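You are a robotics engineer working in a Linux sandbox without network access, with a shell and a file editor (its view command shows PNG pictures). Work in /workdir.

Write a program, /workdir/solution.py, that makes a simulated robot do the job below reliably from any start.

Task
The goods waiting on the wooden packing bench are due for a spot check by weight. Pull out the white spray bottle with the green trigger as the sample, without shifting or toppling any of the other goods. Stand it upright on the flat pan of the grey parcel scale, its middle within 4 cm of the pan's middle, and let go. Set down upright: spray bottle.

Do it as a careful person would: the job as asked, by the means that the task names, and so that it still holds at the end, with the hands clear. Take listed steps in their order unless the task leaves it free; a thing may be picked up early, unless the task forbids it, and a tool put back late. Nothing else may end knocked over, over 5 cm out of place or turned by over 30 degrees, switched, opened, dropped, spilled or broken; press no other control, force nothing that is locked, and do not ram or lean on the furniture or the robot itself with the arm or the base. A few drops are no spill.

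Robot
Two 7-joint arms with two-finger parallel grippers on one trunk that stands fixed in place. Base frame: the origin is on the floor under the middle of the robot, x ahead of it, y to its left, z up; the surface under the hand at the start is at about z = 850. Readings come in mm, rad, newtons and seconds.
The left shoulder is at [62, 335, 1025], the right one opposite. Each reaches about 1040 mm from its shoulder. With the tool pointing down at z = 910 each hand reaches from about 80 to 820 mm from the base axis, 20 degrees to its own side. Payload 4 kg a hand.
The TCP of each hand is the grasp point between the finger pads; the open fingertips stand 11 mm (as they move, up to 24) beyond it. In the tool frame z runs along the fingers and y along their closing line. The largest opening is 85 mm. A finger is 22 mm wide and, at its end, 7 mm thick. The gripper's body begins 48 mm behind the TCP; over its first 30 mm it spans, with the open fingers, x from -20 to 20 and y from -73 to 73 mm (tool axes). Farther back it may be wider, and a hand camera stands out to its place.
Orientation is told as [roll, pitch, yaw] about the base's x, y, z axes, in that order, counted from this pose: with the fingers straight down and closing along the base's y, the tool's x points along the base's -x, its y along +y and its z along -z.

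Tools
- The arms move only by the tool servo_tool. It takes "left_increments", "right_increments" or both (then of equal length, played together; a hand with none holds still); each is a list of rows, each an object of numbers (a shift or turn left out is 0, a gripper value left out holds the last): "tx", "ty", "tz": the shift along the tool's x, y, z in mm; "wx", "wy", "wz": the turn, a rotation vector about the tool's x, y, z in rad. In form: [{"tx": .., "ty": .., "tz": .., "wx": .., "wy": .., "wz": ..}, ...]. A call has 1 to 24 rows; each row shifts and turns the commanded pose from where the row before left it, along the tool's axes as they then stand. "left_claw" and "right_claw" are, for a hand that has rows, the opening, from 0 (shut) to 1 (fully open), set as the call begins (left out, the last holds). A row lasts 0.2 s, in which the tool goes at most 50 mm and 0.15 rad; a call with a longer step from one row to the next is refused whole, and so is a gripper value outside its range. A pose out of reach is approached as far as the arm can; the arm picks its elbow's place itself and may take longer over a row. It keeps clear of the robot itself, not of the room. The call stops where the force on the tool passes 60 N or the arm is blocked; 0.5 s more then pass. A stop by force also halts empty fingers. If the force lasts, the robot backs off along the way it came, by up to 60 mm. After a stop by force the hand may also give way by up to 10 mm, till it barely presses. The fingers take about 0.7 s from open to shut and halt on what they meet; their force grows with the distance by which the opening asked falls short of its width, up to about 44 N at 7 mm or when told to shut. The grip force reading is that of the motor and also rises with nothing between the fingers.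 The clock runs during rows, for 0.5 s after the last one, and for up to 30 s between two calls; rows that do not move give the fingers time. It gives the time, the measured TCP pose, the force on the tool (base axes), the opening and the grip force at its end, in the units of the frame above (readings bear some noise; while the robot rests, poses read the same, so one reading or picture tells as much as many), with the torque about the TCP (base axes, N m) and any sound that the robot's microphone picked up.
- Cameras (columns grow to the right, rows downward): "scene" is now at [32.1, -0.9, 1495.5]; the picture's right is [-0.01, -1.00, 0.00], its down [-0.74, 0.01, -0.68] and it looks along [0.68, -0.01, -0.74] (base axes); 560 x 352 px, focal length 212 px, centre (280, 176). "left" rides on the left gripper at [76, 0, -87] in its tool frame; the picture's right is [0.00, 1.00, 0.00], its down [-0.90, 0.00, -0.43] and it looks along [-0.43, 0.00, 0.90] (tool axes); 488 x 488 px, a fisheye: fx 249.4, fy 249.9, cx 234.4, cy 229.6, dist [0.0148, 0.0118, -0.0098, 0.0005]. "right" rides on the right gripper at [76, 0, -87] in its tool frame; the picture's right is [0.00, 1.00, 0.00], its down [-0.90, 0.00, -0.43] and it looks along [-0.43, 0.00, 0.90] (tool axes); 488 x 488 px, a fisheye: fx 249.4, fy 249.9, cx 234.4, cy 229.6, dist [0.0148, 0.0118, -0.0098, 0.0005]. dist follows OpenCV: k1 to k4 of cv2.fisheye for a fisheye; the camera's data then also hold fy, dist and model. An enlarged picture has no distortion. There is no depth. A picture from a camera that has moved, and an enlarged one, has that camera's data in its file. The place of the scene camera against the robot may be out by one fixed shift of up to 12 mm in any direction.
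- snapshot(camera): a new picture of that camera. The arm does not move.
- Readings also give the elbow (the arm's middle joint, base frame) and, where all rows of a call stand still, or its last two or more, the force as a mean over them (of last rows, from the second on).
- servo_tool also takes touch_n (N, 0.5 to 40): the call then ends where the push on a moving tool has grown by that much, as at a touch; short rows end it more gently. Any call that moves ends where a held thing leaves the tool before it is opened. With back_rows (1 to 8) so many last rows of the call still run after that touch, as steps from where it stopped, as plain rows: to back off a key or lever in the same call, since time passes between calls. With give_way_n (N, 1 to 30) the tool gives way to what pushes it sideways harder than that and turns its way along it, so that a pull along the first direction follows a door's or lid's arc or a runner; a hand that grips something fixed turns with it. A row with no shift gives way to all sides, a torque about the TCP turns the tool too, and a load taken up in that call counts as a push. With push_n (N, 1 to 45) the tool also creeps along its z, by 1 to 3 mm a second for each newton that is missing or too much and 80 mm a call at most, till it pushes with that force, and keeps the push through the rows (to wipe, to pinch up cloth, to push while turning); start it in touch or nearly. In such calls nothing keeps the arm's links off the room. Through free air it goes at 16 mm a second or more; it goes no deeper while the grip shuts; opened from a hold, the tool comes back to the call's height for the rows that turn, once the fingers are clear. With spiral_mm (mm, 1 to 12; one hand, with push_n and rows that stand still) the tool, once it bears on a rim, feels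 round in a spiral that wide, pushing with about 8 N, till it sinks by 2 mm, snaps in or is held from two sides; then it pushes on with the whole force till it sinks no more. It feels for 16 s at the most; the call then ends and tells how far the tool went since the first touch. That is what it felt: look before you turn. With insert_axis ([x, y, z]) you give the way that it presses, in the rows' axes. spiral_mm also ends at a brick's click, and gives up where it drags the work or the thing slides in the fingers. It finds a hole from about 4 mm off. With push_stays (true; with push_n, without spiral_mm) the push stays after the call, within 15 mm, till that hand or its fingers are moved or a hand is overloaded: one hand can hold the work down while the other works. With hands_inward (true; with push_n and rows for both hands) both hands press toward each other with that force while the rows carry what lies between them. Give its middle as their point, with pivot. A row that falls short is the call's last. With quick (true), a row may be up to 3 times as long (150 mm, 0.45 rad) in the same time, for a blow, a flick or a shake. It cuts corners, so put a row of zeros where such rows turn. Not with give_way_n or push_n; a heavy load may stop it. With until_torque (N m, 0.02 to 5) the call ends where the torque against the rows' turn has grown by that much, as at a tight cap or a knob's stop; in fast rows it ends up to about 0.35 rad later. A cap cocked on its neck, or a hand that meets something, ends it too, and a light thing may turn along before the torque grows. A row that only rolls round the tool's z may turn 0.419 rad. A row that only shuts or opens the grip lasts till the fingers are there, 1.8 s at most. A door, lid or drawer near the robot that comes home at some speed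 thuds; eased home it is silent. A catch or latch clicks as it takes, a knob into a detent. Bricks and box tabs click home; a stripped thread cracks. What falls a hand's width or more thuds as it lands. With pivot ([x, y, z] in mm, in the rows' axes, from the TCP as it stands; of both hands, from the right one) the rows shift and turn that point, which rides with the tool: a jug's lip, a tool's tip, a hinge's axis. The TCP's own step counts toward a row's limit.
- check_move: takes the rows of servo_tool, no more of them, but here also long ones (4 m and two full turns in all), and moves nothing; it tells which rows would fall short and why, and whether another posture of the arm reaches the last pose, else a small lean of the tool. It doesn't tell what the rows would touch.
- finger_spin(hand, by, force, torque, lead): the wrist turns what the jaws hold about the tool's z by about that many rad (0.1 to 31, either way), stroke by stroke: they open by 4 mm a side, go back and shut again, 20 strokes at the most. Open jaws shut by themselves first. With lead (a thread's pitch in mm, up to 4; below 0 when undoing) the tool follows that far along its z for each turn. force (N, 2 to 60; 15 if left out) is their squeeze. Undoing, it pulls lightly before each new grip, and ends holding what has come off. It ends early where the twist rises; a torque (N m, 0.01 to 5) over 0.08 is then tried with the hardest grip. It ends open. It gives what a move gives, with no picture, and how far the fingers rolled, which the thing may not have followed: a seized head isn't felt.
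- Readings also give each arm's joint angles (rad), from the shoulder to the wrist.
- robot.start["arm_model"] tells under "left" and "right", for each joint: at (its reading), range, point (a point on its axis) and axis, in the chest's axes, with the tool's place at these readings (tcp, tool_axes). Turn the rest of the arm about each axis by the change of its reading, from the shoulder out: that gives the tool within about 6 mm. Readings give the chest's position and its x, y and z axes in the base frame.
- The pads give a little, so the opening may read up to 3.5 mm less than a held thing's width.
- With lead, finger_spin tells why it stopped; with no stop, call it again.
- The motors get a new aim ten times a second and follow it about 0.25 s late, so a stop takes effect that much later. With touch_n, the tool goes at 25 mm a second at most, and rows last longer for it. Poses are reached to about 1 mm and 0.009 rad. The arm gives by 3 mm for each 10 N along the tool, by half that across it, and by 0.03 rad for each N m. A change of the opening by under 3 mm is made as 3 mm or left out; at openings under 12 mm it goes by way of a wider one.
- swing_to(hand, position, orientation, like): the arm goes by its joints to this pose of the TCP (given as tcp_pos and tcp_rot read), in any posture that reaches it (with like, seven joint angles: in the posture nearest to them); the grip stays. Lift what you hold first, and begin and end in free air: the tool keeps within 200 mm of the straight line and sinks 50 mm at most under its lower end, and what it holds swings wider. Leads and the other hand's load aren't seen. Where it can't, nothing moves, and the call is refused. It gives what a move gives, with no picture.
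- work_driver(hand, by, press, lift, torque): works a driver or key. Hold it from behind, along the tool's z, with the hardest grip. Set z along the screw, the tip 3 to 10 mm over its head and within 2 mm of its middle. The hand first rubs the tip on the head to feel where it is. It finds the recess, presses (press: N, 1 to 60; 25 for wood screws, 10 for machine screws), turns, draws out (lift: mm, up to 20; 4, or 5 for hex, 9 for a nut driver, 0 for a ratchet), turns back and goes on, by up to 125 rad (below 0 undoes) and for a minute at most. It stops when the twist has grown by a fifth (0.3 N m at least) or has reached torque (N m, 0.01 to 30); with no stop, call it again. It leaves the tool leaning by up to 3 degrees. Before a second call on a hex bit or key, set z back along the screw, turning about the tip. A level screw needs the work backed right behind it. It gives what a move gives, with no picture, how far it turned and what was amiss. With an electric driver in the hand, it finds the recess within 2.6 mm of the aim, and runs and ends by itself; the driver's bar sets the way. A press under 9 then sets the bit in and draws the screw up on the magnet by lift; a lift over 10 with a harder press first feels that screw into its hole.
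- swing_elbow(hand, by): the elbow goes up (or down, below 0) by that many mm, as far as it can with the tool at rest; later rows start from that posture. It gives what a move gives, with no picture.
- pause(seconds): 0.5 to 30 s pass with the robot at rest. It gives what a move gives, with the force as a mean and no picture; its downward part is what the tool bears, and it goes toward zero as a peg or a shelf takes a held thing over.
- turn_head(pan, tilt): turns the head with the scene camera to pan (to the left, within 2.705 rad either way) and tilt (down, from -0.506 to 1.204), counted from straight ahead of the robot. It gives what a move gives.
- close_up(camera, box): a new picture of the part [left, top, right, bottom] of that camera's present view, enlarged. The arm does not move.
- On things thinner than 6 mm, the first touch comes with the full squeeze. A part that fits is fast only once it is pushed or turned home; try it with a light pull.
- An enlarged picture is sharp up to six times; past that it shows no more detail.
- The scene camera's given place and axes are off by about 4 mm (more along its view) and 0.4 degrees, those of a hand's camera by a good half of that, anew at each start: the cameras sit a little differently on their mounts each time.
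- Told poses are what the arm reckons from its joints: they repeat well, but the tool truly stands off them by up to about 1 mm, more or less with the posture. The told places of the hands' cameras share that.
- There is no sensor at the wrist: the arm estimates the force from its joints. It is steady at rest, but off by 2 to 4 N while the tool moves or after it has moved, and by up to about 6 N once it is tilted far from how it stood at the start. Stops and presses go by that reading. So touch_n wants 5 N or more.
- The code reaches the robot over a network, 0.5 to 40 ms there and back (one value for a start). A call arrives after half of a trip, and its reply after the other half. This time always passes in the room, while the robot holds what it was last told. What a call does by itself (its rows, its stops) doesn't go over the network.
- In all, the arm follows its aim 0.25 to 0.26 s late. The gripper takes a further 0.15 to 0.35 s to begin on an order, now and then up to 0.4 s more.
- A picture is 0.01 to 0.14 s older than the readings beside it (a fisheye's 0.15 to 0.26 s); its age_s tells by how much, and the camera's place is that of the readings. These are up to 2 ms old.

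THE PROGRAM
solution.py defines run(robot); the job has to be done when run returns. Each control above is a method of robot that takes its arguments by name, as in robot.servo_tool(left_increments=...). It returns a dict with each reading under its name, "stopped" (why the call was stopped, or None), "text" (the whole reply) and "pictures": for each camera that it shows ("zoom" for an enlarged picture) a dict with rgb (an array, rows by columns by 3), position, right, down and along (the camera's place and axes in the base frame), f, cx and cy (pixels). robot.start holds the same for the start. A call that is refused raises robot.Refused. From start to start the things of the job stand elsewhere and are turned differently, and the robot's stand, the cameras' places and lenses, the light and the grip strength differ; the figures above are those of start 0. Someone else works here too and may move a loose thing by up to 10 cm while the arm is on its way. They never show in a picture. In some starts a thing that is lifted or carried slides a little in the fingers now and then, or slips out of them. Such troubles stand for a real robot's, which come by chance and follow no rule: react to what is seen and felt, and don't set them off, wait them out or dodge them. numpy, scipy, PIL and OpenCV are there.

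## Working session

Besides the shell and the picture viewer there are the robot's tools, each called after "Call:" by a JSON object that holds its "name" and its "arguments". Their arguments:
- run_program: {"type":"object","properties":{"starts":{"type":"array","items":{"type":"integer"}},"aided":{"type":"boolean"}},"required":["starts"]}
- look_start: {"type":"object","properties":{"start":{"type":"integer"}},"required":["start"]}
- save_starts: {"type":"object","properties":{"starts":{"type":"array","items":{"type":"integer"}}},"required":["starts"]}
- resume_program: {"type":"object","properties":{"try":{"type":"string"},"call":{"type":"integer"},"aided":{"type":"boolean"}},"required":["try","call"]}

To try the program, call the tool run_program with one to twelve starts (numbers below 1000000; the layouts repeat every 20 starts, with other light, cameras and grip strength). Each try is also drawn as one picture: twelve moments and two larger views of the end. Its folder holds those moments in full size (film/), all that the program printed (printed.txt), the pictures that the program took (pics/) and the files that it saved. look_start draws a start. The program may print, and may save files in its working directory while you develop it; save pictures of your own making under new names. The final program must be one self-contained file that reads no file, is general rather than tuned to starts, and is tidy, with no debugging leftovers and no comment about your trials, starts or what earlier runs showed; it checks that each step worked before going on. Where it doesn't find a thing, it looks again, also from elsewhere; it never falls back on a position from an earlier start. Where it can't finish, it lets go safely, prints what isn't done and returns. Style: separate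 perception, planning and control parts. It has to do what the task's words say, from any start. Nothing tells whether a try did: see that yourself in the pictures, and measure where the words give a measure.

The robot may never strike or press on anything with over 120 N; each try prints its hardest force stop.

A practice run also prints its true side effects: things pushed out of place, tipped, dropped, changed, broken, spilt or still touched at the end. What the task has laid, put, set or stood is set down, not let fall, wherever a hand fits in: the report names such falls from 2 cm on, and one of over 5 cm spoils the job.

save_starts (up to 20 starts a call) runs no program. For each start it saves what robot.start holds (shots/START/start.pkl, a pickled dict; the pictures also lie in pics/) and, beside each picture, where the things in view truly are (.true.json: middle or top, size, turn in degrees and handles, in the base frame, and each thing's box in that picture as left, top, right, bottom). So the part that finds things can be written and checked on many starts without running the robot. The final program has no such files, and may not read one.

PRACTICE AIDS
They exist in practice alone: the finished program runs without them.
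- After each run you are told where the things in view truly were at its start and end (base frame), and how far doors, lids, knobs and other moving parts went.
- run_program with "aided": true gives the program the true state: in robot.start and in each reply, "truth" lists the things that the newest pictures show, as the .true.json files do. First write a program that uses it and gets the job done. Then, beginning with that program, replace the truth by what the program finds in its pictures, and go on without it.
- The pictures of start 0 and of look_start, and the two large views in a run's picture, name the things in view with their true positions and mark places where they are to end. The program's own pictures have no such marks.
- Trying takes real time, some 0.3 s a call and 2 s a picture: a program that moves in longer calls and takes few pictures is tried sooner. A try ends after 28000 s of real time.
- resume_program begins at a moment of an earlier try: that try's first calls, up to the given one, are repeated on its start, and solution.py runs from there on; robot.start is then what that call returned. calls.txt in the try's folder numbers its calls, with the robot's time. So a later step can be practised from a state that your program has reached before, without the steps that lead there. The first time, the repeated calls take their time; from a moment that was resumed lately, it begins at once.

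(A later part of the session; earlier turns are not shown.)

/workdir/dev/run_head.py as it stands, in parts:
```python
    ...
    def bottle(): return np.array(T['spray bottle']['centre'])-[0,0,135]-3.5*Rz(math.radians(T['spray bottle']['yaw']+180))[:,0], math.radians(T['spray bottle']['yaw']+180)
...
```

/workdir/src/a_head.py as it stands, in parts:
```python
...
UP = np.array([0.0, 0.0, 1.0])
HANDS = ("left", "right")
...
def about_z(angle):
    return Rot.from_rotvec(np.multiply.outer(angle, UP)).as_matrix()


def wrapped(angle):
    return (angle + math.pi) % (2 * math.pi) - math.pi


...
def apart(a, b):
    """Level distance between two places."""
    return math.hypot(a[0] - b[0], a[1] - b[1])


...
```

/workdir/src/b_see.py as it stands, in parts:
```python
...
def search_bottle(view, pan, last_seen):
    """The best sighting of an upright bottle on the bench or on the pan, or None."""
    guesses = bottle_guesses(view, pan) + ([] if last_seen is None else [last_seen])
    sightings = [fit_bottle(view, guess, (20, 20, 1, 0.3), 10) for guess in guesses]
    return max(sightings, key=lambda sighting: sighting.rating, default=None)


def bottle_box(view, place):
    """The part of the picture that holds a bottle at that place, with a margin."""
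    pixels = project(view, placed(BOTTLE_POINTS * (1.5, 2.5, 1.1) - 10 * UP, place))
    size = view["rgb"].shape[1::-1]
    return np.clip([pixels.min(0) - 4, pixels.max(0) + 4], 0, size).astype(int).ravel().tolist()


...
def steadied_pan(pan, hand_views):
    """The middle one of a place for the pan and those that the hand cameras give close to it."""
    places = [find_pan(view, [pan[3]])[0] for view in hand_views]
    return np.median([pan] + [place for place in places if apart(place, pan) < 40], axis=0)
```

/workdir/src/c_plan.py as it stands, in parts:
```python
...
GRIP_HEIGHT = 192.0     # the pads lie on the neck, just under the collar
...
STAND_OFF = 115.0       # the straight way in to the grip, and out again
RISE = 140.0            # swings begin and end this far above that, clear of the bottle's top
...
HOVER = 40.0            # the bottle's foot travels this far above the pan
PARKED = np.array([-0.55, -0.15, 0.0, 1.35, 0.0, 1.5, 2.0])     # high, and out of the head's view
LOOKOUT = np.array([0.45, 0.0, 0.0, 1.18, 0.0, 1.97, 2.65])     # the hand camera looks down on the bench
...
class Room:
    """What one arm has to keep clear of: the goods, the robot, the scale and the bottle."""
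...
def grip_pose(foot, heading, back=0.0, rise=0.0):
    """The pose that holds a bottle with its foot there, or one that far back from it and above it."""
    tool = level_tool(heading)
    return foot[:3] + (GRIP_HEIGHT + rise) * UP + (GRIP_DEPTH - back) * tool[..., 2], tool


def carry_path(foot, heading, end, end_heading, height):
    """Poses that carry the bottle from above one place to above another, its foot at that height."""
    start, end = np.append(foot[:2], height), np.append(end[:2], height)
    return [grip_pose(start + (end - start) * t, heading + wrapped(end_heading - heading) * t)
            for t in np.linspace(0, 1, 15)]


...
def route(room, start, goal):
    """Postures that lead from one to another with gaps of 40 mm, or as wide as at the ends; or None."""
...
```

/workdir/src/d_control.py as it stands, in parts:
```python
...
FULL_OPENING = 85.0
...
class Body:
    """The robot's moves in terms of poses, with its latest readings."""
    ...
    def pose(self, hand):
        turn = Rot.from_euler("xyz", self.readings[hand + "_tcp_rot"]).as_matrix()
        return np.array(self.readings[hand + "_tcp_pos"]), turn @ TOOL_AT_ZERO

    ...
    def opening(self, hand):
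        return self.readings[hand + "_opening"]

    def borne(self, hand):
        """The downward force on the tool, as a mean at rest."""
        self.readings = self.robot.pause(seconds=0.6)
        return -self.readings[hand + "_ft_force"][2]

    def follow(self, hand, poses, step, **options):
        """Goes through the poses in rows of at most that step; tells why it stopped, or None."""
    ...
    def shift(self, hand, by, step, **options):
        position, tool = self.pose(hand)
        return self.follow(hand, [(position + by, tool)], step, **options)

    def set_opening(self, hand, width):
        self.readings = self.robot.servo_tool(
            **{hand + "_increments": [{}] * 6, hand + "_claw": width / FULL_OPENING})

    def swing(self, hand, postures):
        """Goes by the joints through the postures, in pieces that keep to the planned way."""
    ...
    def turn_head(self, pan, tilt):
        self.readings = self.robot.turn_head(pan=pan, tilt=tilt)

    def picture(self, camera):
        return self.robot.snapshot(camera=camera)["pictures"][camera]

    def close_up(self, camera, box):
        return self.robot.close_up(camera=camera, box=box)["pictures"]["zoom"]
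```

```bash
cd /workdir && cat src/c_plan.py src/d_control.py
```

```text
# ---------------------------------------------------------------------------------------------
# Planning
# ---------------------------------------------------------------------------------------------

GRIP_HEIGHT = 192.0     # the pads lie on the neck, just under the collar
GRIP_DEPTH = 8.0        # the neck lies this far behind the TCP, where the fingers curl round it
STAND_OFF = 115.0       # the straight way in to the grip, and out again
RISE = 140.0            # swings begin and end this far above that, clear of the bottle's top
LEEWAY = 100.0          # how far the bottle may be moved during a swing
HALF_ROOM = 880.0       # the arms stay within this to either side
HOVER = 40.0            # the bottle's foot travels this far above the pan
PARKED = np.array([-0.55, -0.15, 0.0, 1.35, 0.0, 1.5, 2.0])     # high, and out of the head's view
LOOKOUT = np.array([0.45, 0.0, 0.0, 1.18, 0.0, 1.97, 2.65])     # the hand camera looks down on the bench

# Ways in to the neck (degrees from the nozzle's direction, 0 is from behind) with their costs:
# on the dear ones a finger may brush the side of the trigger.
APPROACHES = {0: 0.2, 12: 0.2, 24: 0.3, 35: 1.2, 48: 1.6, 60: 0.8, 70: 0.1, 80: 0.0, 90: 0.0, 100: 0.5}

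# Balls (x, y, z, radius in the tool frame) that cover the wrist, the camera and, last, the fingers.
HAND_BALLS = np.array([[0, 0, -255, 50], [0, 0, -205, 50], [0, 0, -155, 46], [0, 0, -105, 42],
                       [55, 0, -175, 48], [76, 0, -92, 30], [0, 48, -58, 28], [0, -48, -58, 28],
                       [0, 48, -5, 18], [0, -48, -5, 18]], float)

Plan = namedtuple("Plan", "score hand posture heading end_heading")


class Arm:
    """Kinematics of one arm, for whole batches of postures (n x 7)."""

    def __init__(self, start, hand):
        model = start["arm_model"][hand]
        chest, origin = np.array(start["chest axes"]), np.array(start["chest position"])
        self.zero = np.array(model["at"])
        self.low, self.high = np.array(model["range"]).T
        self.points = np.array(model["point"]) @ chest + origin
        self.axes = np.array(model["axis"]) @ chest
        self.axes /= np.linalg.norm(self.axes, axis=1, keepdims=True)
        self.tcp = np.array(model["tcp"]) @ chest + origin
        self.tool = Rot.from_matrix((np.array(model["tool_axes"]) @ chest).T).as_matrix()

    def forward(self, q):
        """The TCP, the tool's axes, and a point and the axis of each joint."""
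        turn, shift = np.tile(np.eye(3), (len(q), 1, 1)), np.zeros((len(q), 3))
        points, axes = [], []
        for j, (point, axis) in enumerate(zip(self.points, self.axes)):
            points.append(turn @ point + shift)
            axes.append(turn @ axis)
            turn = turn @ Rot.from_rotvec(np.outer(q[:, j] - self.zero[j], axis)).as_matrix()
            shift = points[-1] - turn @ point
        return turn @ self.tcp + shift, turn @ self.tool, np.stack(points, 1), np.stack(axes, 1)

    def solve(self, q, position, tool, rounds):
        """Postures that reach the poses with the least motion from q, and what they miss by."""
        while True:
            tcp, axes_now, points, axes = self.forward(q)
            turn = Rot.from_matrix(tool @ axes_now.transpose(0, 2, 1)).as_rotvec()
            error = np.hstack([position - tcp, 300 * turn])
            miss = np.linalg.norm(error, axis=1)
            if rounds == 0:
                return q, miss
            rounds -= 1
            error *= np.minimum(1, 120 / (miss + 1e-9))[:, None]
            jacobian = np.concatenate([np.cross(axes, tcp[:, None] - points), 300 * axes], 2)
            damped = jacobian.transpose(0, 2, 1) @ jacobian + 16 * np.eye(6)
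            step = (jacobian @ np.linalg.solve(damped, error[..., None]))[..., 0]
            step *= np.minimum(1, 0.5 / (np.abs(step).max(1) + 1e-9))[:, None]
            q = np.clip(q + step, self.low, self.high)

    def margin(self, q):
        """How far the tightest joint is from its limit."""
        return np.minimum(q - self.low, self.high - q).min(1)

    def balls(self, q):
        """Middles and radii of balls that cover the arm from the shoulder to the fingers."""
        tcp, tool, points, _ = self.forward(q)
        along = np.linspace(0, 1, 6)[None, :, None]
        upper = points[:, 1:2] + (points[:, 3:4] - points[:, 1:2]) * along
        lower = points[:, 3:4] + (points[:, 5:6] - points[:, 3:4]) * along[:, 1:]
        hand = tcp[:, None] + HAND_BALLS[:, :3] @ tool.transpose(0, 2, 1)
        return np.concatenate([upper, lower, hand], 1), np.r_[[56] * 6, [52] * 5, HAND_BALLS[:, 3]]


def box_distance(points, low, high):
    beyond = np.maximum(np.array(low) - points, points - np.array(high))
    return np.linalg.norm(np.maximum(beyond, 0), axis=-1) + np.minimum(beyond.max(-1), 0)


class Room:
    """What one arm has to keep clear of: the goods, the robot, the scale and the bottle."""

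    def __init__(self, arms, postures, hand, pan, bottle):
        other = "left" if hand == "right" else "right"
        middles, self.other_radii = arms[other].balls(postures[other][None])
        self.arm, self.other_middles, self.pan, self.bottle = arms[hand], middles[0], pan, bottle

    def gaps(self, q, leeway=0.0, spared=slice(0)):
        """Gaps by posture, ball and obstacle; the spared balls may come up to the bottle."""
        middles, radii = self.arm.balls(q)
        goods_top = BENCH_Z + (BOTTLE_HEIGHT if self.bottle is None else GOODS_HEIGHT)
        goods = box_distance(middles, [150, -2000, 0], [2000, 2000, goods_top])
        head_post = box_distance(middles, [-150, -70, 0], [60, 70, 1600])
        other_arm = (np.linalg.norm(middles[:, :, None] - self.other_middles, axis=-1) - self.other_radii).min(-1)
        gaps = [goods, head_post, other_arm, HALF_ROOM - np.abs(middles[..., 1])]
        if self.pan is not None:
            local = (middles - self.pan[:3]) @ about_z(self.pan[3])
            display, wall = box_distance(local, [160, -110, -200], [400, 110, 320]), 220 - local[..., 0]
            gaps += [display, wall]
        if self.bottle is not None:
            local = middles - self.bottle[:3]
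            side_on = np.stack([np.hypot(local[..., 0], local[..., 1]), local[..., 2]], -1)
            gaps.append(box_distance(side_on, [-2000, -2000], [BOTTLE_RADIUS + leeway, BOTTLE_HEIGHT]))
            gaps[-1][:, spared] = np.inf
        return np.stack(gaps, -1) - radii[:, None]


def level_tool(heading):
    """Axes of a tool that points along the heading, level but for a hair, with its camera on top."""
    return about_z(heading) @ Rot.from_rotvec([0, 0.01, 0]).as_matrix() @ np.array(
        [[0.0, 0, 1], [0, -1, 0], [1, 0, 0]])


def grip_pose(foot, heading, back=0.0, rise=0.0):
    """The pose that holds a bottle with its foot there, or one that far back from it and above it."""
    tool = level_tool(heading)
    return foot[:3] + (GRIP_HEIGHT + rise) * UP + (GRIP_DEPTH - back) * tool[..., 2], tool


def carry_path(foot, heading, end, end_heading, height):
    """Poses that carry the bottle from above one place to above another, its foot at that height."""
    start, end = np.append(foot[:2], height), np.append(end[:2], height)
    return [grip_pose(start + (end - start) * t, heading + wrapped(end_heading - heading) * t)
            for t in np.linspace(0, 1, 15)]


def plans_for_hand(room, hand, posture):
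    """Plays the whole move through for many ways in, postures and ways of facing the pan."""
    arm, bottle, pan = room.arm, room.bottle, room.pan
    tries = 32
    way = np.repeat(sorted({side * way for way in APPROACHES for side in (1, -1)}), tries)
    q = np.random.default_rng(0).uniform([-1.5, 0, -1.5, 0.6, -2.5, -1.5, -2],
                                         [1.5, 1.5, 1, 2, 2.5, 1.8, 2.4], (len(way), 7))
    q[::tries] = posture
    q, miss = arm.solve(q, *grip_pose(bottle, bottle[3] + np.radians(way), STAND_OFF, RISE), 30)
    sound = (miss < 1) & (arm.margin(q) > 0.1) & (room.gaps(q) > 0).all((1, 2))
    if not sound.any():
        return []

    to_pan = pan[:2] - arm.points[1, :2]
    facings = math.atan2(to_pan[1], to_pan[0]) + np.radians([-50, -25, 0, 25, 50])
    first, way = q[sound].repeat(len(facings), 0), way[sound].repeat(len(facings))
    heading, end_heading = bottle[3] + np.radians(way), np.tile(facings, sound.sum())
    lift = pan[2] + HOVER - bottle[2]
    way_in = [grip_pose(bottle, heading, STAND_OFF * back, RISE * rise)
              for back, rise in ((1, 0.67), (1, 0.33), (1, 0), (0.67, 0), (0.33, 0), (0, 0))]
    holding = ([grip_pose(bottle, heading, 0, lift * share) for share in (0.33, 0.67)]
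               + carry_path(bottle, heading, pan, end_heading, pan[2] + HOVER))
    way_out = [grip_pose(pan, end_heading, STAND_OFF * back, RISE * rise)
               for back, rise in ((0, 0), (0.5, 0), (1, 0), (1, 0.5), (1, 1))]

    q, margins, gaps, misses, jumps = first, [], [], [], []
    for i, pose in enumerate(way_in + holding + way_out):
        before, (q, miss) = q, arm.solve(q, *pose, 3)
        margins.append(arm.margin(q))
        gaps.append(room.gaps(q, spared=slice(-7, None) if i < len(way_in) else slice(None)).min((1, 2)))
        misses.append(miss)
        jumps.append(np.abs(q - before).max(1))
    margin, gap, miss, jump = np.min(margins, 0), np.min(gaps, 0), np.max(misses, 0), np.max(jumps, 0)
    score = (2 * np.minimum(margin, 0.5) + np.minimum(gap, 50) / 50 - 2 * np.maximum(jump - 0.2, 0)
             - 0.1 * np.abs(wrapped(end_heading - heading)) - 0.05 * np.abs(first - posture).sum(1)
             - np.array([APPROACHES[abs(degrees)] for degrees in way]))
    return [Plan(score[i], hand, first[i], heading[i], end_heading[i])
            for i in np.flatnonzero((miss < 2) & (gap > 0) & (margin > 0.08))]


def route(room, start, goal):
    """Postures that lead from one to another with gaps of 40 mm, or as wide as at the ends; or None."""
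    rng, arm = np.random.default_rng(0), room.arm
    along = np.linspace(0, 1, 15)[None, :, None]
    needed = np.minimum(room.gaps(np.array([start, goal]), LEEWAY).min(0) - 8, 40)
    for spread in (0.0, 0.3, 0.6, 0.6, 1.0):
        via = (start + goal) / 2 + rng.normal(0, spread, (150 if spread else 1, 7))
        via = np.clip(via, arm.low + 0.1, arm.high - 0.1)[:, None]
        ways = np.concatenate([start + (via - start) * along, via + (goal - via) * along], 1)
        gaps = room.gaps(ways.reshape(-1, 7), LEEWAY)
        free = (gaps >= needed).reshape(len(via), -1).all(1)
        if free.any():
            via = min(via[free, 0], key=lambda v: np.linalg.norm(v - start) + np.linalg.norm(v - goal))
            return [via, goal] if spread else [goal]
    return None


def plan_move(arms, postures, bottle, pan):
    """The best plan that has a free way to its first posture, with that way; or None."""
    rooms = {hand: Room(arms, postures, hand, pan, bottle) for hand in HANDS}
    plans = [plan for hand in HANDS for plan in plans_for_hand(rooms[hand], hand, postures[hand])]
    for plan in sorted(plans, key=lambda plan: -plan.score)[:20]:
        way = route(rooms[plan.hand], postures[plan.hand], plan.posture)
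        if way:
            return plan, way
    return None


# ---------------------------------------------------------------------------------------------
# Control
# ---------------------------------------------------------------------------------------------

FULL_OPENING = 85.0
TOOL_AT_ZERO = np.diag([-1.0, 1.0, -1.0])


class Unfinished(Exception):
    """The job cannot go on; the text says why."""


class Body:
    """The robot's moves in terms of poses, with its latest readings."""

    def __init__(self, robot):
        self.robot, self.readings = robot, robot.start
        self.arms = {hand: Arm(robot.start, hand) for hand in HANDS}

    def pose(self, hand):
        turn = Rot.from_euler("xyz", self.readings[hand + "_tcp_rot"]).as_matrix()
        return np.array(self.readings[hand + "_tcp_pos"]), turn @ TOOL_AT_ZERO

    def postures(self):
        return {hand: np.array(self.readings[hand + "_joint angles"]) for hand in HANDS}

    def opening(self, hand):
        return self.readings[hand + "_opening"]

    def borne(self, hand):
        """The downward force on the tool, as a mean at rest."""
        self.readings = self.robot.pause(seconds=0.6)
        return -self.readings[hand + "_ft_force"][2]

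    def follow(self, hand, poses, step, **options):
        """Goes through the poses in rows of at most that step; tells why it stopped, or None."""
        rows, (position, tool) = [], self.pose(hand)
        for next_position, next_tool in poses:
            shift, turn = next_position - position, Rot.from_matrix(tool.T @ next_tool).as_rotvec()
            count = max(1, math.ceil(np.linalg.norm(shift) / step), math.ceil(np.linalg.norm(turn) / 0.08))
            for i in range(count):
                axes = tool @ Rot.from_rotvec(turn * i / count).as_matrix()
                row = np.r_[shift @ axes, turn] / count
                rows.append(dict(zip(("tx", "ty", "tz", "wx", "wy", "wz"), row.tolist())))
            position, tool = next_position, next_tool
        for i in range(0, len(rows), 24):
            self.readings = self.robot.servo_tool(**{hand + "_increments": rows[i:i + 24]}, **options)
            if self.readings["stopped"]:
                break
        return self.readings["stopped"]

    def shift(self, hand, by, step, **options):
        position, tool = self.pose(hand)
        return self.follow(hand, [(position + by, tool)], step, **options)

    def set_opening(self, hand, width):
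        self.readings = self.robot.servo_tool(
            **{hand + "_increments": [{}] * 6, hand + "_claw": width / FULL_OPENING})

    def swing(self, hand, postures):
        """Goes by the joints through the postures, in pieces that keep to the planned way."""
        for goal in postures:
            start = self.postures()[hand]
            pieces = math.ceil(np.abs(goal - start).max() / 1.1)
            for q in np.linspace(start, goal, pieces + 1)[1:]:
                tcp, tool, _, _ = self.arms[hand].forward(q[None])
                angles = Rot.from_matrix(tool[0] @ TOOL_AT_ZERO).as_euler("xyz")
                self.readings = self.robot.swing_to(hand=hand, position=tcp[0].tolist(),
                                                    orientation=angles.tolist(), like=q.tolist())
                if self.readings["stopped"]:
                    raise Unfinished(f"the {hand} arm was stopped: {self.readings['stopped']}")

    def turn_head(self, pan, tilt):
        self.readings = self.robot.turn_head(pan=pan, tilt=tilt)

    def picture(self, camera):
        return self.robot.snapshot(camera=camera)["pictures"][camera]

    def close_up(self, camera, box):
        return self.robot.close_up(camera=camera, box=box)["pictures"]["zoom"]
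```

```bash
cd /workdir && cat dev/collect.py dev/load.py dev/quiet.py; ls; ls dev
```

```text
import pickle
def project(c,P):
    d=np.atleast_2d(P)-c['position']
    x,y,z=d@c['right'],d@c['down'],d@c['along']
    if c.get('model')=='fisheye':
        r=np.hypot(x,y)+1e-9; th=np.arctan2(r,z); k=c['dist']
        td=th*(1+k[0]*th**2+k[1]*th**4+k[2]*th**6+k[3]*th**8)
        return np.stack([c['cx']+c['f']*td*x/r,c['cy']+c['fy']*td*y/r],-1)
    return np.stack([c['cx']+c['f']*x/z,c['cy']+c.get('fy',c['f'])*y/z],-1)
def true_bottle(b):
    yaw=math.radians(b['yaw']+180); c=np.array(b['centre'])-[0,0,135]-3.5*about_z(yaw)[:,0]
    return np.r_[c,wrapped(yaw)]
def run(robot):
    np.set_printoptions(precision=1,suppress=True,linewidth=200)
    b=Body(robot); T={t['name']:t for t in robot.start['truth']}; D={'start':robot.start['pictures']}
    def look(tag,cam,zoom=None):
        r=robot.snapshot(camera=cam); T.update({t['name']:t for t in r['truth']}); v=r['pictures'][cam]
        z=None; c=true_bottle(T['spray bottle'])
        if zoom is not None:
            uv=project(v,c[:3]+np.array([[x,y,h] for x in (-zoom[0],zoom[0]) for y in (-zoom[0],zoom[0]) for h in zoom[1:]]))
            H,W=v['rgb'].shape[:2]; box=np.clip(np.r_[uv.min(0),uv.max(0)],0,[W,H,W,H]).astype(int).tolist()
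            z=b.close_up(cam,box)
        D[tag]=dict(view=v,zoom=z,bottle=c,tilt=T['spray bottle']['tilt'],pan=np.r_[T['parcel scale pan']['top'],math.radians(T['parcel scale pan']['yaw']+90)],pose=b.pose(cam) if cam!='scene' else None)
        print(tag,c,T['spray bottle']['tilt'],b.readings['t'],b.opening('left'),b.opening('right'))
        return c,D[tag]['pan']
    def park(h,pan=None,bottle=None): b.swing(h,route(Room(b.arms,b.postures(),h,pan,bottle),b.postures()[h],PARKED))
    for h in HANDS: b.shift(h,[0,0,1260-b.pose(h)[0][2]],40); park(h)
    b.turn_head(0,.85)
    c,pan=look('scene','scene',(65,-10,280))
    plan,way=plan_move(b.arms,b.postures(),c,pan); h=plan.hand; print(plan)
    b.swing(h,way); b.set_opening(h,46)
    c2,_=look('far',h,(60,60,280))
    if apart(c,c2)>5: print('MOVED'); pickle.dump(D,open('d.pkl','wb')); return
    head=c[3]+plan.approach
    b.follow(h,[grip_pose(c,head,55)],20); look('near',h,(45,130,280))
    b.follow(h,[grip_pose(c,head)],10); look('at',h)
    w0=b.borne(h); b.set_opening(h,0); w1=b.borne(h)
    path=carry_path(c,head,pan,plan.heading,8)
    print(b.follow(h,path[:1],15)); print('weight',w0,w1,b.borne(h)); look('lifted',h); look('lifted_scene','scene')
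    print(b.follow(h,path[1:],25)); print('weight',b.borne(h)); look('hover',h); look('hover_scene','scene')
    b.shift(h,-20*UP,10); print(b.shift(h,-35*UP,5,touch_n=6)); print('weight',b.borne(h),b.pose(h)[0])
    b.set_opening(h,36); b.shift(h,UP*(pan[2]+187-b.pose(h)[0][2]),3); b.set_opening(h,46)
    b.shift(h,-b.pose(h)[1][:,2]*STAND_OFF,15); c,_=look('after',h,(60,60,280))
    park(h,pan,c); look('end','scene',(65,-10,280))
    pickle.dump(D,open('d.pkl','wb'))
import json,glob,pickle,time,sys
import numpy as np
np.set_printoptions(precision=1,suppress=True,linewidth=200)
import os
for _f in ('a_head','b_see','c_plan','d_control'):
    if os.path.exists(f'/workdir/src/{_f}.py'): exec(compile(open(f'/workdir/src/{_f}.py').read(),_f,'exec'))
def true_bottle(b):
    yaw=math.radians(b['yaw']+180); c=np.array(b['centre'])-[0,0,135]-3.5*about_z(yaw)[:,0]
    return np.r_[c,wrapped(yaw)]
def true_pan(p): return np.r_[p['top'],math.radians(p['yaw']+90)]
def layout(s):
    T={}
    for f in glob.glob(f'/workdir/shots/{s%20}/pics/*.true.json'):
        j=json.load(open(f)); j=j['things'] if isinstance(j,dict) else j
        T.update({t['name']:t for t in j})
    return true_bottle(T['spray bottle']),true_pan(T['parcel scale pan'])
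import builtins
_log=open('log.txt','w')
def print(*a,**k): builtins.print(*a,file=_log,flush=True)
dev
pics
runs
shots
solution.py
src
start0
view
base.py
carry.py
carry2.py
collect.py
data.py
kin.py
load.py
model.txt
mont.py
plan0.py
probe.py
quiet.py
rect.py
rect2.py
run0.py
run_head.py
setmodel.py
show.py
t1.py
t10.py
t11.py
t2.py
t3.py
t4.py
t5.py
t6.py
t7.py
t8.py
t9.py
tune.py
```

```bash
cd /workdir && python - <<'EOF'
import re
p='src/c_plan.py'; s=open(p).read()
s=s.replace('Plan = namedtuple("Plan", "score hand posture heading end_heading")','Plan = namedtuple("Plan", "score hand posture approach end_heading")\nRANDOM = np.random.default_rng(0)')
s=s.replace('''    q = np.random.default_rng(0).uniform([-1.5, 0, -1.5, 0.6, -2.5, -1.5, -2],
                                         [1.5, 1.5, 1, 2, 2.5, 1.8, 2.4], (len(way), 7))''','''    q = RANDOM.uniform([-1.5, 0, -1.5, 0.6, -2.5, -1.5, -2], [1.5, 1.5, 1, 2, 2.5, 1.8, 2.4], (len(way), 7))''')
s=s.replace('first[i], heading[i], end_heading[i])','first[i], math.radians(way[i]), end_heading[i])')
s=s.replace('    rng, arm = np.random.default_rng(0), room.arm\n','    arm = room.arm\n').replace('rng.normal(','RANDOM.normal(')
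open(p,'w').write(s)
p='src/d_control.py'; s=open(p).read()
s=s.replace('''class Unfinished(Exception):
    """The job cannot go on; the text says why."""
''','''class Setback(Exception):
    """A step did not work; the job goes on with a fresh look."""


class Unfinished(Exception):
    """The job cannot go on."""
''')
s=s.replace('raise Unfinished(f"the {hand} arm was stopped','raise Setback(f"the {hand} arm was stopped')
s=s.replace('''    def borne(self, hand):
        """The downward force on the tool, as a mean at rest."""
        self.readings = self.robot.pause(seconds=0.6)
        return -self.readings[hand + "_ft_force"][2]

''','')
s=s.replace('''FULL_OPENING = 85.0
''','''FULL_OPENING = 85.0
NECK_OPENING = 44.0     # lets the neck in, and still passes the trigger
LOOSE_OPENING = 36.0    # no longer squeezes the neck
HEAD_POSES = ((0.0, 0.85), (0.45, 0.85), (-0.45, 0.85), (0.0, 1.1), (0.0, 0.6))
PAN_SHOWS, BOTTLE_SHOWS = 0.57, 0.45    # the least rating and match that count as seen
CENTRED = 25.0          # the task's 40 mm, less what the cameras may be out by
ATTEMPTS = 6
''')
open(p,'w').write(s)
EOF
cat > src/e_job.py <<'EOF'


class Handling:
    """One try at taking the bottle to the pan, from the plan's first posture on."""

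    def __init__(self, body, plan, bottle, pan):
        self.body, self.plan, self.hand, self.bottle, self.pan = body, plan, plan.hand, bottle, pan
        self.way_out = 0.0      # how far the hand has gone in towards the bottle
        self.shut = self.arrived = False

    def run(self):
        """Returns the bottle's new place. Whatever happens, it ends with the hand empty and clear."""
        try:
            self.close_in()
            self.grip()
            self.carry()
        finally:
            if self.holding():
                self.put_down()
            self.withdraw()
        return self.bottle

    def holding(self):
        return self.shut and self.body.opening(self.hand) > 12

    def move(self, poses, step):
        stopped = self.body.follow(self.hand, poses, step)
        if stopped:
            raise Setback(f"the {self.hand} hand was stopped: {stopped}")

    def look(self, reach):
        """Corrects the bottle's place with the hand's camera."""
        seen = fit_bottle(self.body.picture(self.hand), self.bottle, (reach, reach, 4, 0.3))
        if (seen.match < BOTTLE_SHOWS or apart(seen.place, self.bottle) > 0.9 * reach
                or abs(seen.place[3] - self.bottle[3]) > 0.25):
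            raise Setback("the bottle is not where it was seen before")
        self.bottle = seen.place

    def heading(self):
        return self.bottle[3] + self.plan.approach

    def close_in(self):
        """Goes down beside the bottle and in to its neck, with a look before each move."""
        self.look(45)
        self.move([grip_pose(self.bottle, self.heading(), STAND_OFF)], 20)
        self.look(25)
        self.body.set_opening(self.hand, NECK_OPENING)
        for back, step in ((55, 20), (0, 10)):
            self.way_out = STAND_OFF - back
            self.move([grip_pose(self.bottle, self.heading(), back)], step)
            self.look(18)

    def grip(self):
        self.shut = True
        self.body.set_opening(self.hand, 0)
        if not 22 < self.body.opening(self.hand) < 38:
            raise Setback("the fingers did not close on the bottle's neck")

    def carry(self):
        path = carry_path(self.bottle, self.heading(), self.pan, self.plan.end_heading, self.pan[2] + HOVER)
        for poses, step in ((path[:1], 15), (path[1:], 25)):
            self.move(poses, step)
            if not self.holding():
                raise Setback("the bottle slipped out of the fingers")
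        self.arrived = True

    def height(self):
        return self.body.pose(self.hand)[0][2]

    def go_to_height(self, height, step, **options):
        return self.body.shift(self.hand, (height - self.height()) * UP, step, **options)

    def lower(self, surface):
        """Lowers the bottle gently; tells whether it came to stand on a surface at that height."""
        standing = surface + GRIP_HEIGHT
        self.go_to_height(min(self.height(), standing + 20), 10)
        for _ in range(3):
            touched = self.go_to_height(standing - 15, 5, touch_n=6)
            if self.height() < standing + 12:
                return bool(touched)
        return False

    def put_down(self):
        """Stands the bottle on the pan, or else back where it stood, and lets go."""
        if self.arrived and self.lower(self.pan[2]):
            self.bottle = np.append(self.pan[:3], self.plan.end_heading - self.plan.approach)
        else:
            if apart(self.body.pose(self.hand)[0], self.bottle) > 25:
                self.go_to_height(self.pan[2] + HOVER + GRIP_HEIGHT, 15)
                above = np.append(self.bottle[:2], self.pan[2] + HOVER)
                self.body.follow(self.hand, [grip_pose(above, self.heading())], 25)
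            self.lower(self.bottle[2])
        # The fingertips reach forward as they open, so they first sink clear of the collar.
        self.body.set_opening(self.hand, LOOSE_OPENING)
        self.go_to_height(self.bottle[2] + GRIP_HEIGHT - 5, 3, touch_n=25)
        self.body.set_opening(self.hand, NECK_OPENING)
        self.shut = False

    def withdraw(self):
        """Takes the hand straight back from the bottle, and then up above it."""
        self.body.shift(self.hand, -self.way_out * self.body.pose(self.hand)[1][:, 2], 15)
        self.body.set_opening(self.hand, FULL_OPENING)
        self.go_to_height(max(self.height(), self.bottle[2] + GRIP_HEIGHT + RISE), 25)


class Job:
    """Looks, moves the bottle and looks again, until it is seen standing on the pan's middle."""

    def __init__(self, robot):
        self.body = Body(robot)
        self.hand_views = [robot.start["pictures"][hand] for hand in HANDS]
        self.pan = self.pan_as_seen = self.bottle = None

    def go_to(self, hand, posture):
        postures = self.body.postures()
        if np.abs(postures[hand] - posture).max() > 0.3:
            way = route(Room(self.body.arms, postures, hand, self.pan, self.bottle), postures[hand], posture)
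            if way is None:
                raise Setback(f"the {hand} arm has no free way")
            self.body.swing(hand, way)

    def views(self):
        """Pictures of the bench from one place after another, each with its camera's name."""
        for pan, tilt in HEAD_POSES:
            self.body.turn_head(pan, tilt)
            yield "scene", self.body.picture("scene")
        for hand in HANDS:
            self.go_to(hand, LOOKOUT)
            yield hand, self.body.picture(hand)
            self.go_to(hand, PARKED)

    def find_scale(self):
        for _, view in self.views():
            pan, rating = find_pan(view)
            if rating > PAN_SHOWS:
                if self.pan is None or apart(pan, self.pan_as_seen) > 15:
                    self.pan, self.pan_as_seen = steadied_pan(pan, self.hand_views), pan
                    self.hand_views = []
                return
        raise Unfinished("the scale was not found")

    def find_bottle(self):
        """Finds the bottle. A place that a hand has measured holds for as long as the picture agrees."""
        for camera, view in self.views():
            rough = search_bottle(view, self.pan, self.bottle)
            if rough is None:
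                continue
            seen = fit_bottle(self.body.close_up(camera, bottle_box(view, rough.place)), rough.place, (15, 15, 1, 0.3))
            if seen.match > BOTTLE_SHOWS:
                if self.bottle is not None and apart(seen.place, self.bottle) < 32:
                    seen.place[:2] = self.bottle[:2]
                self.bottle = seen.place
                return
        raise Unfinished("no upright spray bottle was found")

    def survey(self):
        for hand in HANDS:
            self.go_to(hand, PARKED)
        self.find_scale()
        self.find_bottle()

    def done(self):
        return self.bottle[2] == self.pan[2] and apart(self.bottle, self.pan) < CENTRED

    def move_bottle(self):
        planned = plan_move(self.body.arms, self.body.postures(), self.bottle, self.pan)
        if planned is None:
            raise Setback("no safe way to the bottle's neck was found")
        plan, way = planned
        self.body.swing(plan.hand, way)
        handling = Handling(self.body, plan, self.bottle, self.pan)
        handling.run()
        handling.look(25)
        self.bottle = handling.bottle


def run(robot):
    job, reason = Job(robot), "it did not end up on the pan's middle"
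    for attempts_left in range(ATTEMPTS, -1, -1):
        try:
            job.survey()
            if job.done():
                print(f"Done: the bottle stands {apart(job.bottle, job.pan):.0f} mm from the pan's middle.")
                return
            if attempts_left:
                job.move_bottle()
        except (Setback, robot.Refused) as setback:
            reason = setback
            print(f"Looking again: {setback}")
        except Unfinished as unfinished:
            reason = unfinished
            break
    print(f"Not done: the spray bottle is not seen standing on the middle of the scale ({reason}).")
EOF
cat > dev/trace.py <<'EOF'


# ---- development tracing ----
import builtins, pickle, time
_log=open('log.txt','w')
def log(*a): builtins.print(*a,file=_log,flush=True)
_print=print
def print(*a): log(*a); builtins.print(*a)
np.set_printoptions(precision=1,suppress=True,linewidth=200)
_D=[]; _S={}
def _truth(r):
    for t in (r.get('truth') or []):
        if t['name']=='spray bottle':
            yaw=math.radians(t['yaw']+180); _S['true']=np.r_[np.array(t['centre'])-[0,0,135]-3.5*about_z(yaw)[:,0],wrapped(yaw)]
class _R:
    def __init__(s,r): s.r=r; s.start=r.start; s.Refused=r.Refused; _truth(r.start)
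    def __getattr__(s,n):
        def f(**k):
            try: r=getattr(s.r,n)(**k)
            except s.r.Refused as e: log('REFUSED',n,e); raise
            _truth(r)
            if n in('servo_tool','swing_to'):
                h=k.get('hand') or ('left' if 'left_increments' in k else 'right')
                log('  ',n,h,r['t'],np.array(r[h+'_tcp_pos']),np.degrees(r[h+'_tcp_rot']),'F',r[h+'_ft_force'],'open',r[h+'_opening'],r['stopped'] or '')
            if n in('snapshot','close_up'): _S['cam']=k['camera']
            return r
        return f
_fit=fit_bottle
def fit_bottle(view,guess,reach,rounds=30):
    s=_fit(view,guess,reach,rounds)
    if rounds>10:
        log('fit',_S.get('cam'),s.place[:3],round(math.degrees(wrapped(s.place[3])),1),'rating',round(s.rating),'match',round(float(s.match),2),'err',(s.place-_S['true'])[:3] if 'true' in _S else '')
        _D.append(dict(view=view,guess=guess.copy(),reach=reach,place=s.place.copy(),match=s.match,cam=_S.get('cam'),true=_S.get('true')))
    return s
_fp=find_pan
def find_pan(view,*a):
    r=_fp(view,*a); log('pan',r[0][:3],round(math.degrees(r[0][3])),round(float(r[1]),2)); return r
_pm=plan_move
def plan_move(*a):
    r=_pm(*a); log('plan',r and (r[0].hand,round(r[0].score,2),'approach',round(math.degrees(r[0].approach)),'end',round(math.degrees(r[0].end_heading)),len(r[1]))); return r
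_run=run
def run(robot):
    try: _run(_R(robot))
    finally: pickle.dump(_D,open('d.pkl','wb'))
EOF
cat > build.sh <<'EOF'
#!/bin/bash
cd /workdir
cat src/a_head.py src/b_see.py src/c_plan.py src/d_control.py src/e_job.py "$@" > solution.py
python -m py_compile solution.py && wc -l solution.py
EOF
chmod +x build.sh; sed -i "s/'d_control')/'d_control','e_job')/" dev/load.py; ./build.sh dev/trace.py; ls runs
```

```text
795 solution.py
002_start14
003_start0
003_start1
004_start0
004_start1
005_start2
005_start3
005_start4
005_start5
005_start6
005_start7
005_start8
005_start9
006_start10
006_start11
006_start12
006_start13
006_start15
006_start2
007_start14
007_start16
007_start17
007_start18
007_start19
007_start22
007_start23
007_start27
007_start32
007_start41
008_start12
008_start14
008_start16
008_start27
009_start0
010_start12
010_start16
010_start2
010_start27
011_start12
011_start14
011_start16
011_start27
012_start21
012_start24
012_start25
012_start40
012_start42
012_start43
```

Call:
{"name": "run_program", "arguments": {"starts": [0,14,16,27]}}

```text
start 0: the program ran to its end; ended at 76 s after 37 calls; force stops 0; side effects: none; picture: runs/013_start0/film.png
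truly, at the start (base frame, mm): spray bottle middle [302.0, 164.0, 985.0], turned 92.0 degrees; parcel scale pan top [675.0, -150.0, 955.0], turned -90.0 degrees; spray bottle trigger middle [303.0, 128.0, 1075.0], turned to -0.0 degrees (shut 0.0, open 20.0); parcel scale tare button middle [456.0, -210.0, 914.0], slid to -0.0 (shut 0.0, open 2.0); glue stick middle [340.0, 40.0, 898.0], turned -90.0 degrees; packing tape roll middle [340.0, -80.0, 874.0], turned -90.0 degrees; label roll middle [340.0, 330.0, 902.0], turned -90.0 degrees; print key middle [622.0, 225.0, 951.0], slid to -0.0 (shut 0.0, open 2.0); printer power key middle [622.0, 335.0, 951.0], slid to -0.0 (shut 0.0, open 2.0); parcel scale middle [655.0, -150.0, 1060.0], turned -90.0 degrees; pick-up card middle [380.0, -420.0, 850.0], turned -86.0 degrees; rubber stamp middle [540.0, -400.0, 889.0], turned -82.0 degrees
truly, at the end (base frame, mm): spray bottle middle [669.0, -152.0, 1090.0], turned 111.0 degrees; unlabelled parcel middle [370.0, 482.0, 885.0], turned -90.0 degrees; label roll middle [340.0, 330.0, 902.0], turned -90.0 degrees; marker pen middle [480.0, -570.0, 859.0], turned -10.0 degrees; pick-up card middle [380.0, -420.0, 850.0], turned -86.0 degrees; sponge middle [520.0, 600.0, 866.0]; rubber stamp middle [540.0, -400.0, 889.0], turned -82.0 degrees
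truly, parts that move: spray bottle trigger turns from 0 (shut) to 20 (open) degrees: -0 at the start, -0 to -0 on the way, -0 at the end; parcel scale tare button slides from 0 (shut) to 2 (open) mm: -0 at the start, -0 to -0 on the way, -0 at the end; print key slides from 0 (shut) to 2 (open) mm: -0 at the start, -0 to -0 on the way, -0 at the end; printer power key slides from 0 (shut) to 2 (open) mm: -0 at the start, -0 to -0 on the way, -0 at the end; printer lid turns from 0 (shut) to 100 (open) degrees: -0 at the start, -0 to -0 on the way, -0 at the end; ink pad lid turns from 0 (shut) to 170 (open) degrees: 170 at the start, 170 to 170 on the way, 170 at the end
Done: the bottle stands 3 mm from the pan's middle.

start 14: the program ran to its end; ended at 88 s after 41 calls; force stops 0; side effects: none; picture: runs/013_start14/film.png
truly, at the start (base frame, mm): spray bottle middle [425.0, 66.0, 985.0], turned 172.0 degrees; parcel scale pan top [675.0, -200.0, 955.0], turned -90.0 degrees; spray bottle trigger middle [462.0, 61.0, 1075.0], turned to -0.0 degrees (shut 0.0, open 20.0); parcel scale tare button middle [456.0, -260.0, 914.0], slid to -0.0 (shut 0.0, open 2.0); glue stick middle [340.0, -10.0, 898.0], turned -90.0 degrees; label roll middle [340.0, 280.0, 902.0], turned -90.0 degrees; packing tape roll middle [340.0, -130.0, 874.0], turned -90.0 degrees; print key middle [622.0, 175.0, 951.0], slid to -0.0 (shut 0.0, open 2.0); pick-up card middle [380.0, -470.0, 850.0], turned -86.0 degrees; rubber stamp middle [540.0, -450.0, 889.0], turned -82.0 degrees; printer power key middle [622.0, 285.0, 951.0], slid to -0.0 (shut 0.0, open 2.0); parcel scale middle [655.0, -200.0, 1060.0], turned -90.0 degrees
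truly, at the end (base frame, mm): spray bottle middle [676.0, -202.0, 1090.0], turned 173.0 degrees; parcel scale pan top [675.0, -200.0, 955.0], turned -90.0 degrees; unlabelled parcel middle [370.0, 432.0, 885.0], turned -90.0 degrees; pick-up card middle [380.0, -470.0, 850.0], turned -86.0 degrees; sponge middle [520.0, 550.0, 866.0]; rubber stamp middle [540.0, -450.0, 889.0], turned -82.0 degrees; marker pen middle [480.0, -620.0, 859.0], turned -10.0 degrees; label roll middle [340.0, 280.0, 902.0], turned -90.0 degrees
truly, parts that move: spray bottle trigger turns from 0 (shut) to 20 (open) degrees: -0 at the start, -0 to -0 on the way, -0 at the end; parcel scale tare button slides from 0 (shut) to 2 (open) mm: -0 at the start, -0 to -0 on the way, -0 at the end; print key slides from 0 (shut) to 2 (open) mm: -0 at the start, -0 to -0 on the way, -0 at the end; printer power key slides from 0 (shut) to 2 (open) mm: -0 at the start, -0 to -0 on the way, -0 at the end; printer lid turns from 0 (shut) to 100 (open) degrees: -0 at the start, -0 to -0 on the way, -0 at the end; ink pad lid turns from 0 (shut) to 170 (open) degrees: 170 at the start, 170 to 170 on the way, 170 at the end
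Done: the bottle stands 5 mm from the pan's middle.

start 16: the program ran to its end; ended at 83 s after 39 calls; force stops 0; side effects: none; picture: runs/013_start16/film.png
truly, at the start (base frame, mm): spray bottle middle [363.0, 244.0, 985.0], turned 49.0 degrees; parcel scale pan top [675.0, -100.0, 955.0], turned -90.0 degrees; spray bottle trigger middle [340.0, 216.0, 1075.0], turned to -0.0 degrees (shut 0.0, open 20.0); parcel scale tare button middle [456.0, -160.0, 914.0], slid to -0.0 (shut 0.0, open 2.0); glue stick middle [340.0, 90.0, 898.0], turned -90.0 degrees; packing tape roll middle [340.0, -30.0, 874.0], turned -90.0 degrees; label roll middle [340.0, 380.0, 902.0], turned -90.0 degrees; print key middle [622.0, 275.0, 951.0], slid to -0.0 (shut 0.0, open 2.0); parcel scale middle [655.0, -100.0, 1060.0], turned -90.0 degrees; printer power key middle [622.0, 385.0, 951.0], slid to -0.0 (shut 0.0, open 2.0)
truly, at the end (base frame, mm): spray bottle middle [672.0, -103.0, 1090.0], turned 72.0 degrees; parcel scale pan top [675.0, -100.0, 955.0], turned -90.0 degrees; unlabelled parcel middle [370.0, 532.0, 885.0], turned -90.0 degrees; label roll middle [340.0, 380.0, 902.0], turned -90.0 degrees; marker pen middle [480.0, -520.0, 859.0], turned -10.0 degrees; pick-up card middle [380.0, -370.0, 850.0], turned -86.0 degrees
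truly, parts that move: spray bottle trigger turns from 0 (shut) to 20 (open) degrees: -0 at the start, -0 to -0 on the way, -0 at the end; parcel scale tare button slides from 0 (shut) to 2 (open) mm: -0 at the start, -0 to -0 on the way, -0 at the end; print key slides from 0 (shut) to 2 (open) mm: -0 at the start, -0 to -0 on the way, -0 at the end; printer power key slides from 0 (shut) to 2 (open) mm: -0 at the start, -0 to -0 on the way, -0 at the end; printer lid turns from 0 (shut) to 100 (open) degrees: -0 at the start, -0 to -0 on the way, -0 at the end; ink pad lid turns from 0 (shut) to 170 (open) degrees: 170 at the start, 170 to 170 on the way, 170 at the end
Done: the bottle stands 3 mm from the pan's middle.

start 27: the program ran to its end; ended at 93 s after 41 calls; force stops 0; side effects: none; picture: runs/013_start27/film.png
truly, at the start (base frame, mm): spray bottle middle [320.0, 201.0, 985.0], turned -98.0 degrees; parcel scale pan top [675.0, -150.0, 955.0], turned -90.0 degrees; spray bottle trigger middle [325.0, 238.0, 1075.0], turned to -0.0 degrees (shut 0.0, open 20.0); parcel scale tare button middle [456.0, -210.0, 914.0], slid to -0.0 (shut 0.0, open 2.0); packing tape roll middle [340.0, -80.0, 874.0], turned -90.0 degrees; glue stick middle [340.0, 40.0, 898.0], turned -90.0 degrees; label roll middle [340.0, 330.0, 902.0], turned -90.0 degrees; print key middle [622.0, 225.0, 951.0], slid to -0.0 (shut 0.0, open 2.0); printer power key middle [622.0, 335.0, 951.0], slid to -0.0 (shut 0.0, open 2.0); parcel scale middle [655.0, -150.0, 1060.0], turned -90.0 degrees; unlabelled parcel middle [370.0, 482.0, 885.0], turned -90.0 degrees
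truly, at the end (base frame, mm): spray bottle middle [678.0, -144.0, 1090.0], turned -136.0 degrees; parcel scale pan top [675.0, -150.0, 955.0], turned -90.0 degrees; unlabelled parcel middle [370.0, 482.0, 885.0], turned -90.0 degrees; label roll middle [340.0, 330.0, 902.0], turned -90.0 degrees; marker pen middle [480.0, -570.0, 859.0], turned -10.0 degrees; pick-up card middle [380.0, -420.0, 850.0], turned -86.0 degrees; sponge middle [520.0, 600.0, 866.0]; rubber stamp middle [540.0, -400.0, 889.0], turned -82.0 degrees
truly, parts that move: spray bottle trigger turns from 0 (shut) to 20 (open) degrees: -0 at the start, -0 to -0 on the way, -0 at the end; parcel scale tare button slides from 0 (shut) to 2 (open) mm: -0 at the start, -0 to -0 on the way, -0 at the end; print key slides from 0 (shut) to 2 (open) mm: -0 at the start, -0 to -0 on the way, -0 at the end; printer power key slides from 0 (shut) to 2 (open) mm: -0 at the start, -0 to -0 on the way, -0 at the end; ink pad lid turns from 0 (shut) to 170 (open) degrees: 170 at the start, 170 to 170 on the way, 170 at the end; printer lid turns from 0 (shut) to 100 (open) degrees: -0 at the start, -0 to -0 on the way, -0 at the end
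Done: the bottle stands 4 mm from the pan's middle.
```

```bash
cd /workdir && cat runs/013_start14/log.txt; for s in 0 16 27; do echo == $s; grep -E "^(fit|plan|pan|Look|Done|Not)" runs/013_start$s/log.txt; done
```

```text
   swing_to left 2.3 [ 437.2  307.  1237. ] [-9.8 -7.9 49.1] F [0.2, -0.7, -0.2] open 85.3 
   swing_to left 4.4 [ 369.5  518.6 1274.9] [-23.2 -10.   98.8] F [1.9, -0.6, -0.4] open 85.3 
   swing_to right 7.5 [ 350.4 -355.6 1262.9] [ 11.3  -9.8 -34.4] F [-1.5, -0.5, -0.9] open 85.3 
   swing_to right 10.5 [ 351.8 -412.9 1289. ] [ 18.4 -13.5 -67.1] F [-0.1, -1.1, -1.3] open 85.3 
   swing_to right 13.5 [ 369.6 -518.8 1275.1] [ 23.2 -10.1 -99.1] F [-0.3, -2.0, -1.0] open 85.3 
pan [ 668. -201.  955.] 0 0.83
pan [ 677. -192.  955.] 0 0.4
pan [ 677. -198.  955.] 0 0.57
fit scene [416.2  61.5 850. ] -7.3 rating 2736 match 0.93 err 
plan ('left', np.float64(1.29), 'approach', -90, 'end', -91, 2)
   swing_to left 28.9 [ 505.4  309.4 1188.6] [-20.  18.  77.] F [-1.1, 1.5, -0.4] open 85.3 
   swing_to left 31.2 [ 496.4  139.7 1268. ] [-36.6  56.9  51.1] F [-2.7, -1.7, -0.3] open 85.3 
   swing_to left 33.4 [ 429.9  167.6 1182.9] [14.1 89.4 96.8] F [-3.9, -2.7, 0.6] open 85.3 
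fit left [420.9  68.4 850. ] -8.2 rating 3919 match 0.83 err 
   servo_tool left 36.4 [ 437.   174.4 1043.3] [ 1.3 89.8 82.9] F [-3.7, -2.0, 2.3] open 85.3 
fit left [421.7  66.9 850. ] -6.9 rating 4824 match 0.88 err 
   servo_tool left 40.4 [ 436.9  174.5 1043.1] [ 1.5 89.7 83.2] F [-3.6, -2.1, 2.0] open 43.9 
   servo_tool left 41.7 [ 426.8  113.3 1042.4] [ 3.1 89.1 86. ] F [-4.1, -1.9, 1.4] open 43.9 
fit left [421.7  64.5 850. ] -7.1 rating 5136 match 0.87 err 
   servo_tool left 44.5 [ 421.    57.2 1041.9] [-9.6 89.6 73.6] F [-4.0, -1.6, 0.8] open 43.9 
fit left [420.6  65.5 850. ] -6.7 rating 6093 match 0.8 err 
   servo_tool left 47.8 [ 421.7   56.9 1041.9] [-5.  89.5 78.3] F [-3.0, -1.1, 1.8] open 29.9 
   servo_tool left 50.3 [ 419.4   58.  1187. ] [-43.3  89.5  40. ] F [-4.1, -3.1, -7.1] open 29.1 
   servo_tool left 56.4 [ 639.6 -168.8 1186.8] [ 19.   89.4 107.1] F [-4.0, -1.7, -6.2] open 29.1 
   servo_tool left 57.7 [ 675.2 -206.7 1185.8] [ 5.2 89.1 94.2] F [-4.4, -3.2, -6.8] open 29.1 
   servo_tool left 58.8 [ 675.7 -206.  1167.9] [ 5.1 89.1 94.2] F [-4.8, -3.1, -6.4] open 29.1 
   servo_tool left 60.5 [ 675.5 -205.8 1152.3] [ 0.7 89.4 89.8] F [-4.0, -2.8, -1.3] open 29.1 stopped in row 6 (left hand): the force on the tool changed by as much as was asked; the commanded pose now lies on the row's line, as far along as the tool got
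   servo_tool left 62.9 [ 675.7 -205.5 1152. ] [-0.2 89.4 88.9] F [-3.3, -1.8, 0.6] open 35.6 
   servo_tool left 64.9 [ 675.9 -205.9 1142. ] [ 3.8 89.4 92.9] F [-3.9, -2.2, 3.5] open 35.6 
   servo_tool left 67.0 [ 676.7 -206.  1141.2] [ 4.7 89.4 93.8] F [-3.7, -2.2, 1.7] open 43.7 
   servo_tool left 69.2 [ 677.8  -90.9 1143.3] [ 4.2 89.4 93.3] F [-3.2, -3.1, 2.6] open 43.7 
   servo_tool left 71.5 [ 678.3  -90.8 1143.2] [ 2.7 89.4 91.8] F [-3.2, -2.8, 3.0] open 85.3 
   servo_tool left 73.2 [ 677.9  -91.1 1286.4] [ 3.1 89.2 92.2] F [-4.5, -1.8, 1.1] open 85.3 
fit left [ 671.8 -198.7  955. ] -6.8 rating 3738 match 0.87 err 
   swing_to left 76.7 [ 677.2  103.5 1359.8] [-52.   38.1  62.4] F [-1.7, -1.5, 1.0] open 85.3 
   swing_to left 79.7 [ 369.6  518.3 1275.1] [-23.6 -10.   98.9] F [2.4, 0.3, -0.1] open 85.3 
pan [ 668. -201.  955.] 0 0.69
fit scene [ 667.  -204.2  955. ] -6.1 rating 2641 match 0.83 err 
Done: the bottle stands 5 mm from the pan's middle.
== 0
pan [ 671. -150.  955.] 0 0.79
pan [ 671. -141.  955.] 0 0.28
pan [ 671. -150.  955.] 0 0.35
fit scene [297.2 168.9 850. ] -85.0 rating 3434 match 0.97 err 
plan ('left', np.float64(0.79), 'approach', -24, 'end', -89, 2)
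fit left [301.4 168.7 850. ] -88.6 rating 1888 match 0.59 err 
fit left [302.2 167.7 850. ] -88.7 rating 2845 match 0.76 err 
fit left [301.1 163.7 850. ] -87.3 rating 2899 match 0.83 err 
fit left [301.4 164.8 850. ] -87.5 rating 1863 match 0.73 err 
fit left [ 668.5 -150.9  955. ] -69.2 rating 1624 match 0.54 err 
pan [ 671. -150.  955.] 0 0.65
fit scene [ 668.5 -152.7  955. ] -71.3 rating 3559 match 0.9 err 
Done: the bottle stands 3 mm from the pan's middle.
== 16
pan [668. -99. 955.] 0 0.69
pan [677. -99. 955.] 0 0.39
pan [ 677. -102.  955.] 0 0.54
fit scene [360.2 244.4 850. ] -129.5 rating 3339 match 0.94 err 
plan ('left', np.float64(0.87), 'approach', 24, 'end', -85, 2)
fit left [368.3 251.9 850. ] -130.7 rating 2358 match 0.61 err 
fit left [369.6 252.1 850. ] -130.6 rating 3093 match 0.78 err 
fit left [366.8 245.4 850. ] -130.6 rating 2815 match 0.87 err 
fit left [367.6 247.8 850. ] -130.7 rating 1862 match 0.68 err 
fit left [674.  -98.8 955. ] -108.6 rating 2130 match 0.73 err 
pan [668. -99. 955.] 0 0.61
fit scene [ 661.5 -101.2  955. ] -108.3 rating 4975 match 0.9 err 
Done: the bottle stands 3 mm from the pan's middle.
== 27
pan [ 674. -150.  955.] 0 0.79
pan [ 677. -141.  955.] 0 0.34
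pan [ 674. -147.  955.] 0 0.44
fit scene [319.2 204.4 850. ] 82.1 rating 3497 match 0.95 err 
plan ('right', np.float64(0.72), 'approach', 24, 'end', 67, 2)
fit right [320.2 200.6 850. ] 82.6 rating 1964 match 0.68 err 
fit right [320.2 200.5 850. ] 82.4 rating 3354 match 0.92 err 
fit right [320.4 202.  850. ] 82.1 rating 3051 match 0.85 err 
fit right [321.3 201.3 850. ] 82.1 rating 2283 match 0.78 err 
fit right [ 678.1 -145.4  955. ] 45.4 rating 1488 match 0.48 err 
pan [ 674. -150.  955.] 0 0.62
fit scene [ 675.4 -145.8  955. ] 46.1 rating 4016 match 0.91 err 
Done: the bottle stands 4 mm from the pan's middle.
```

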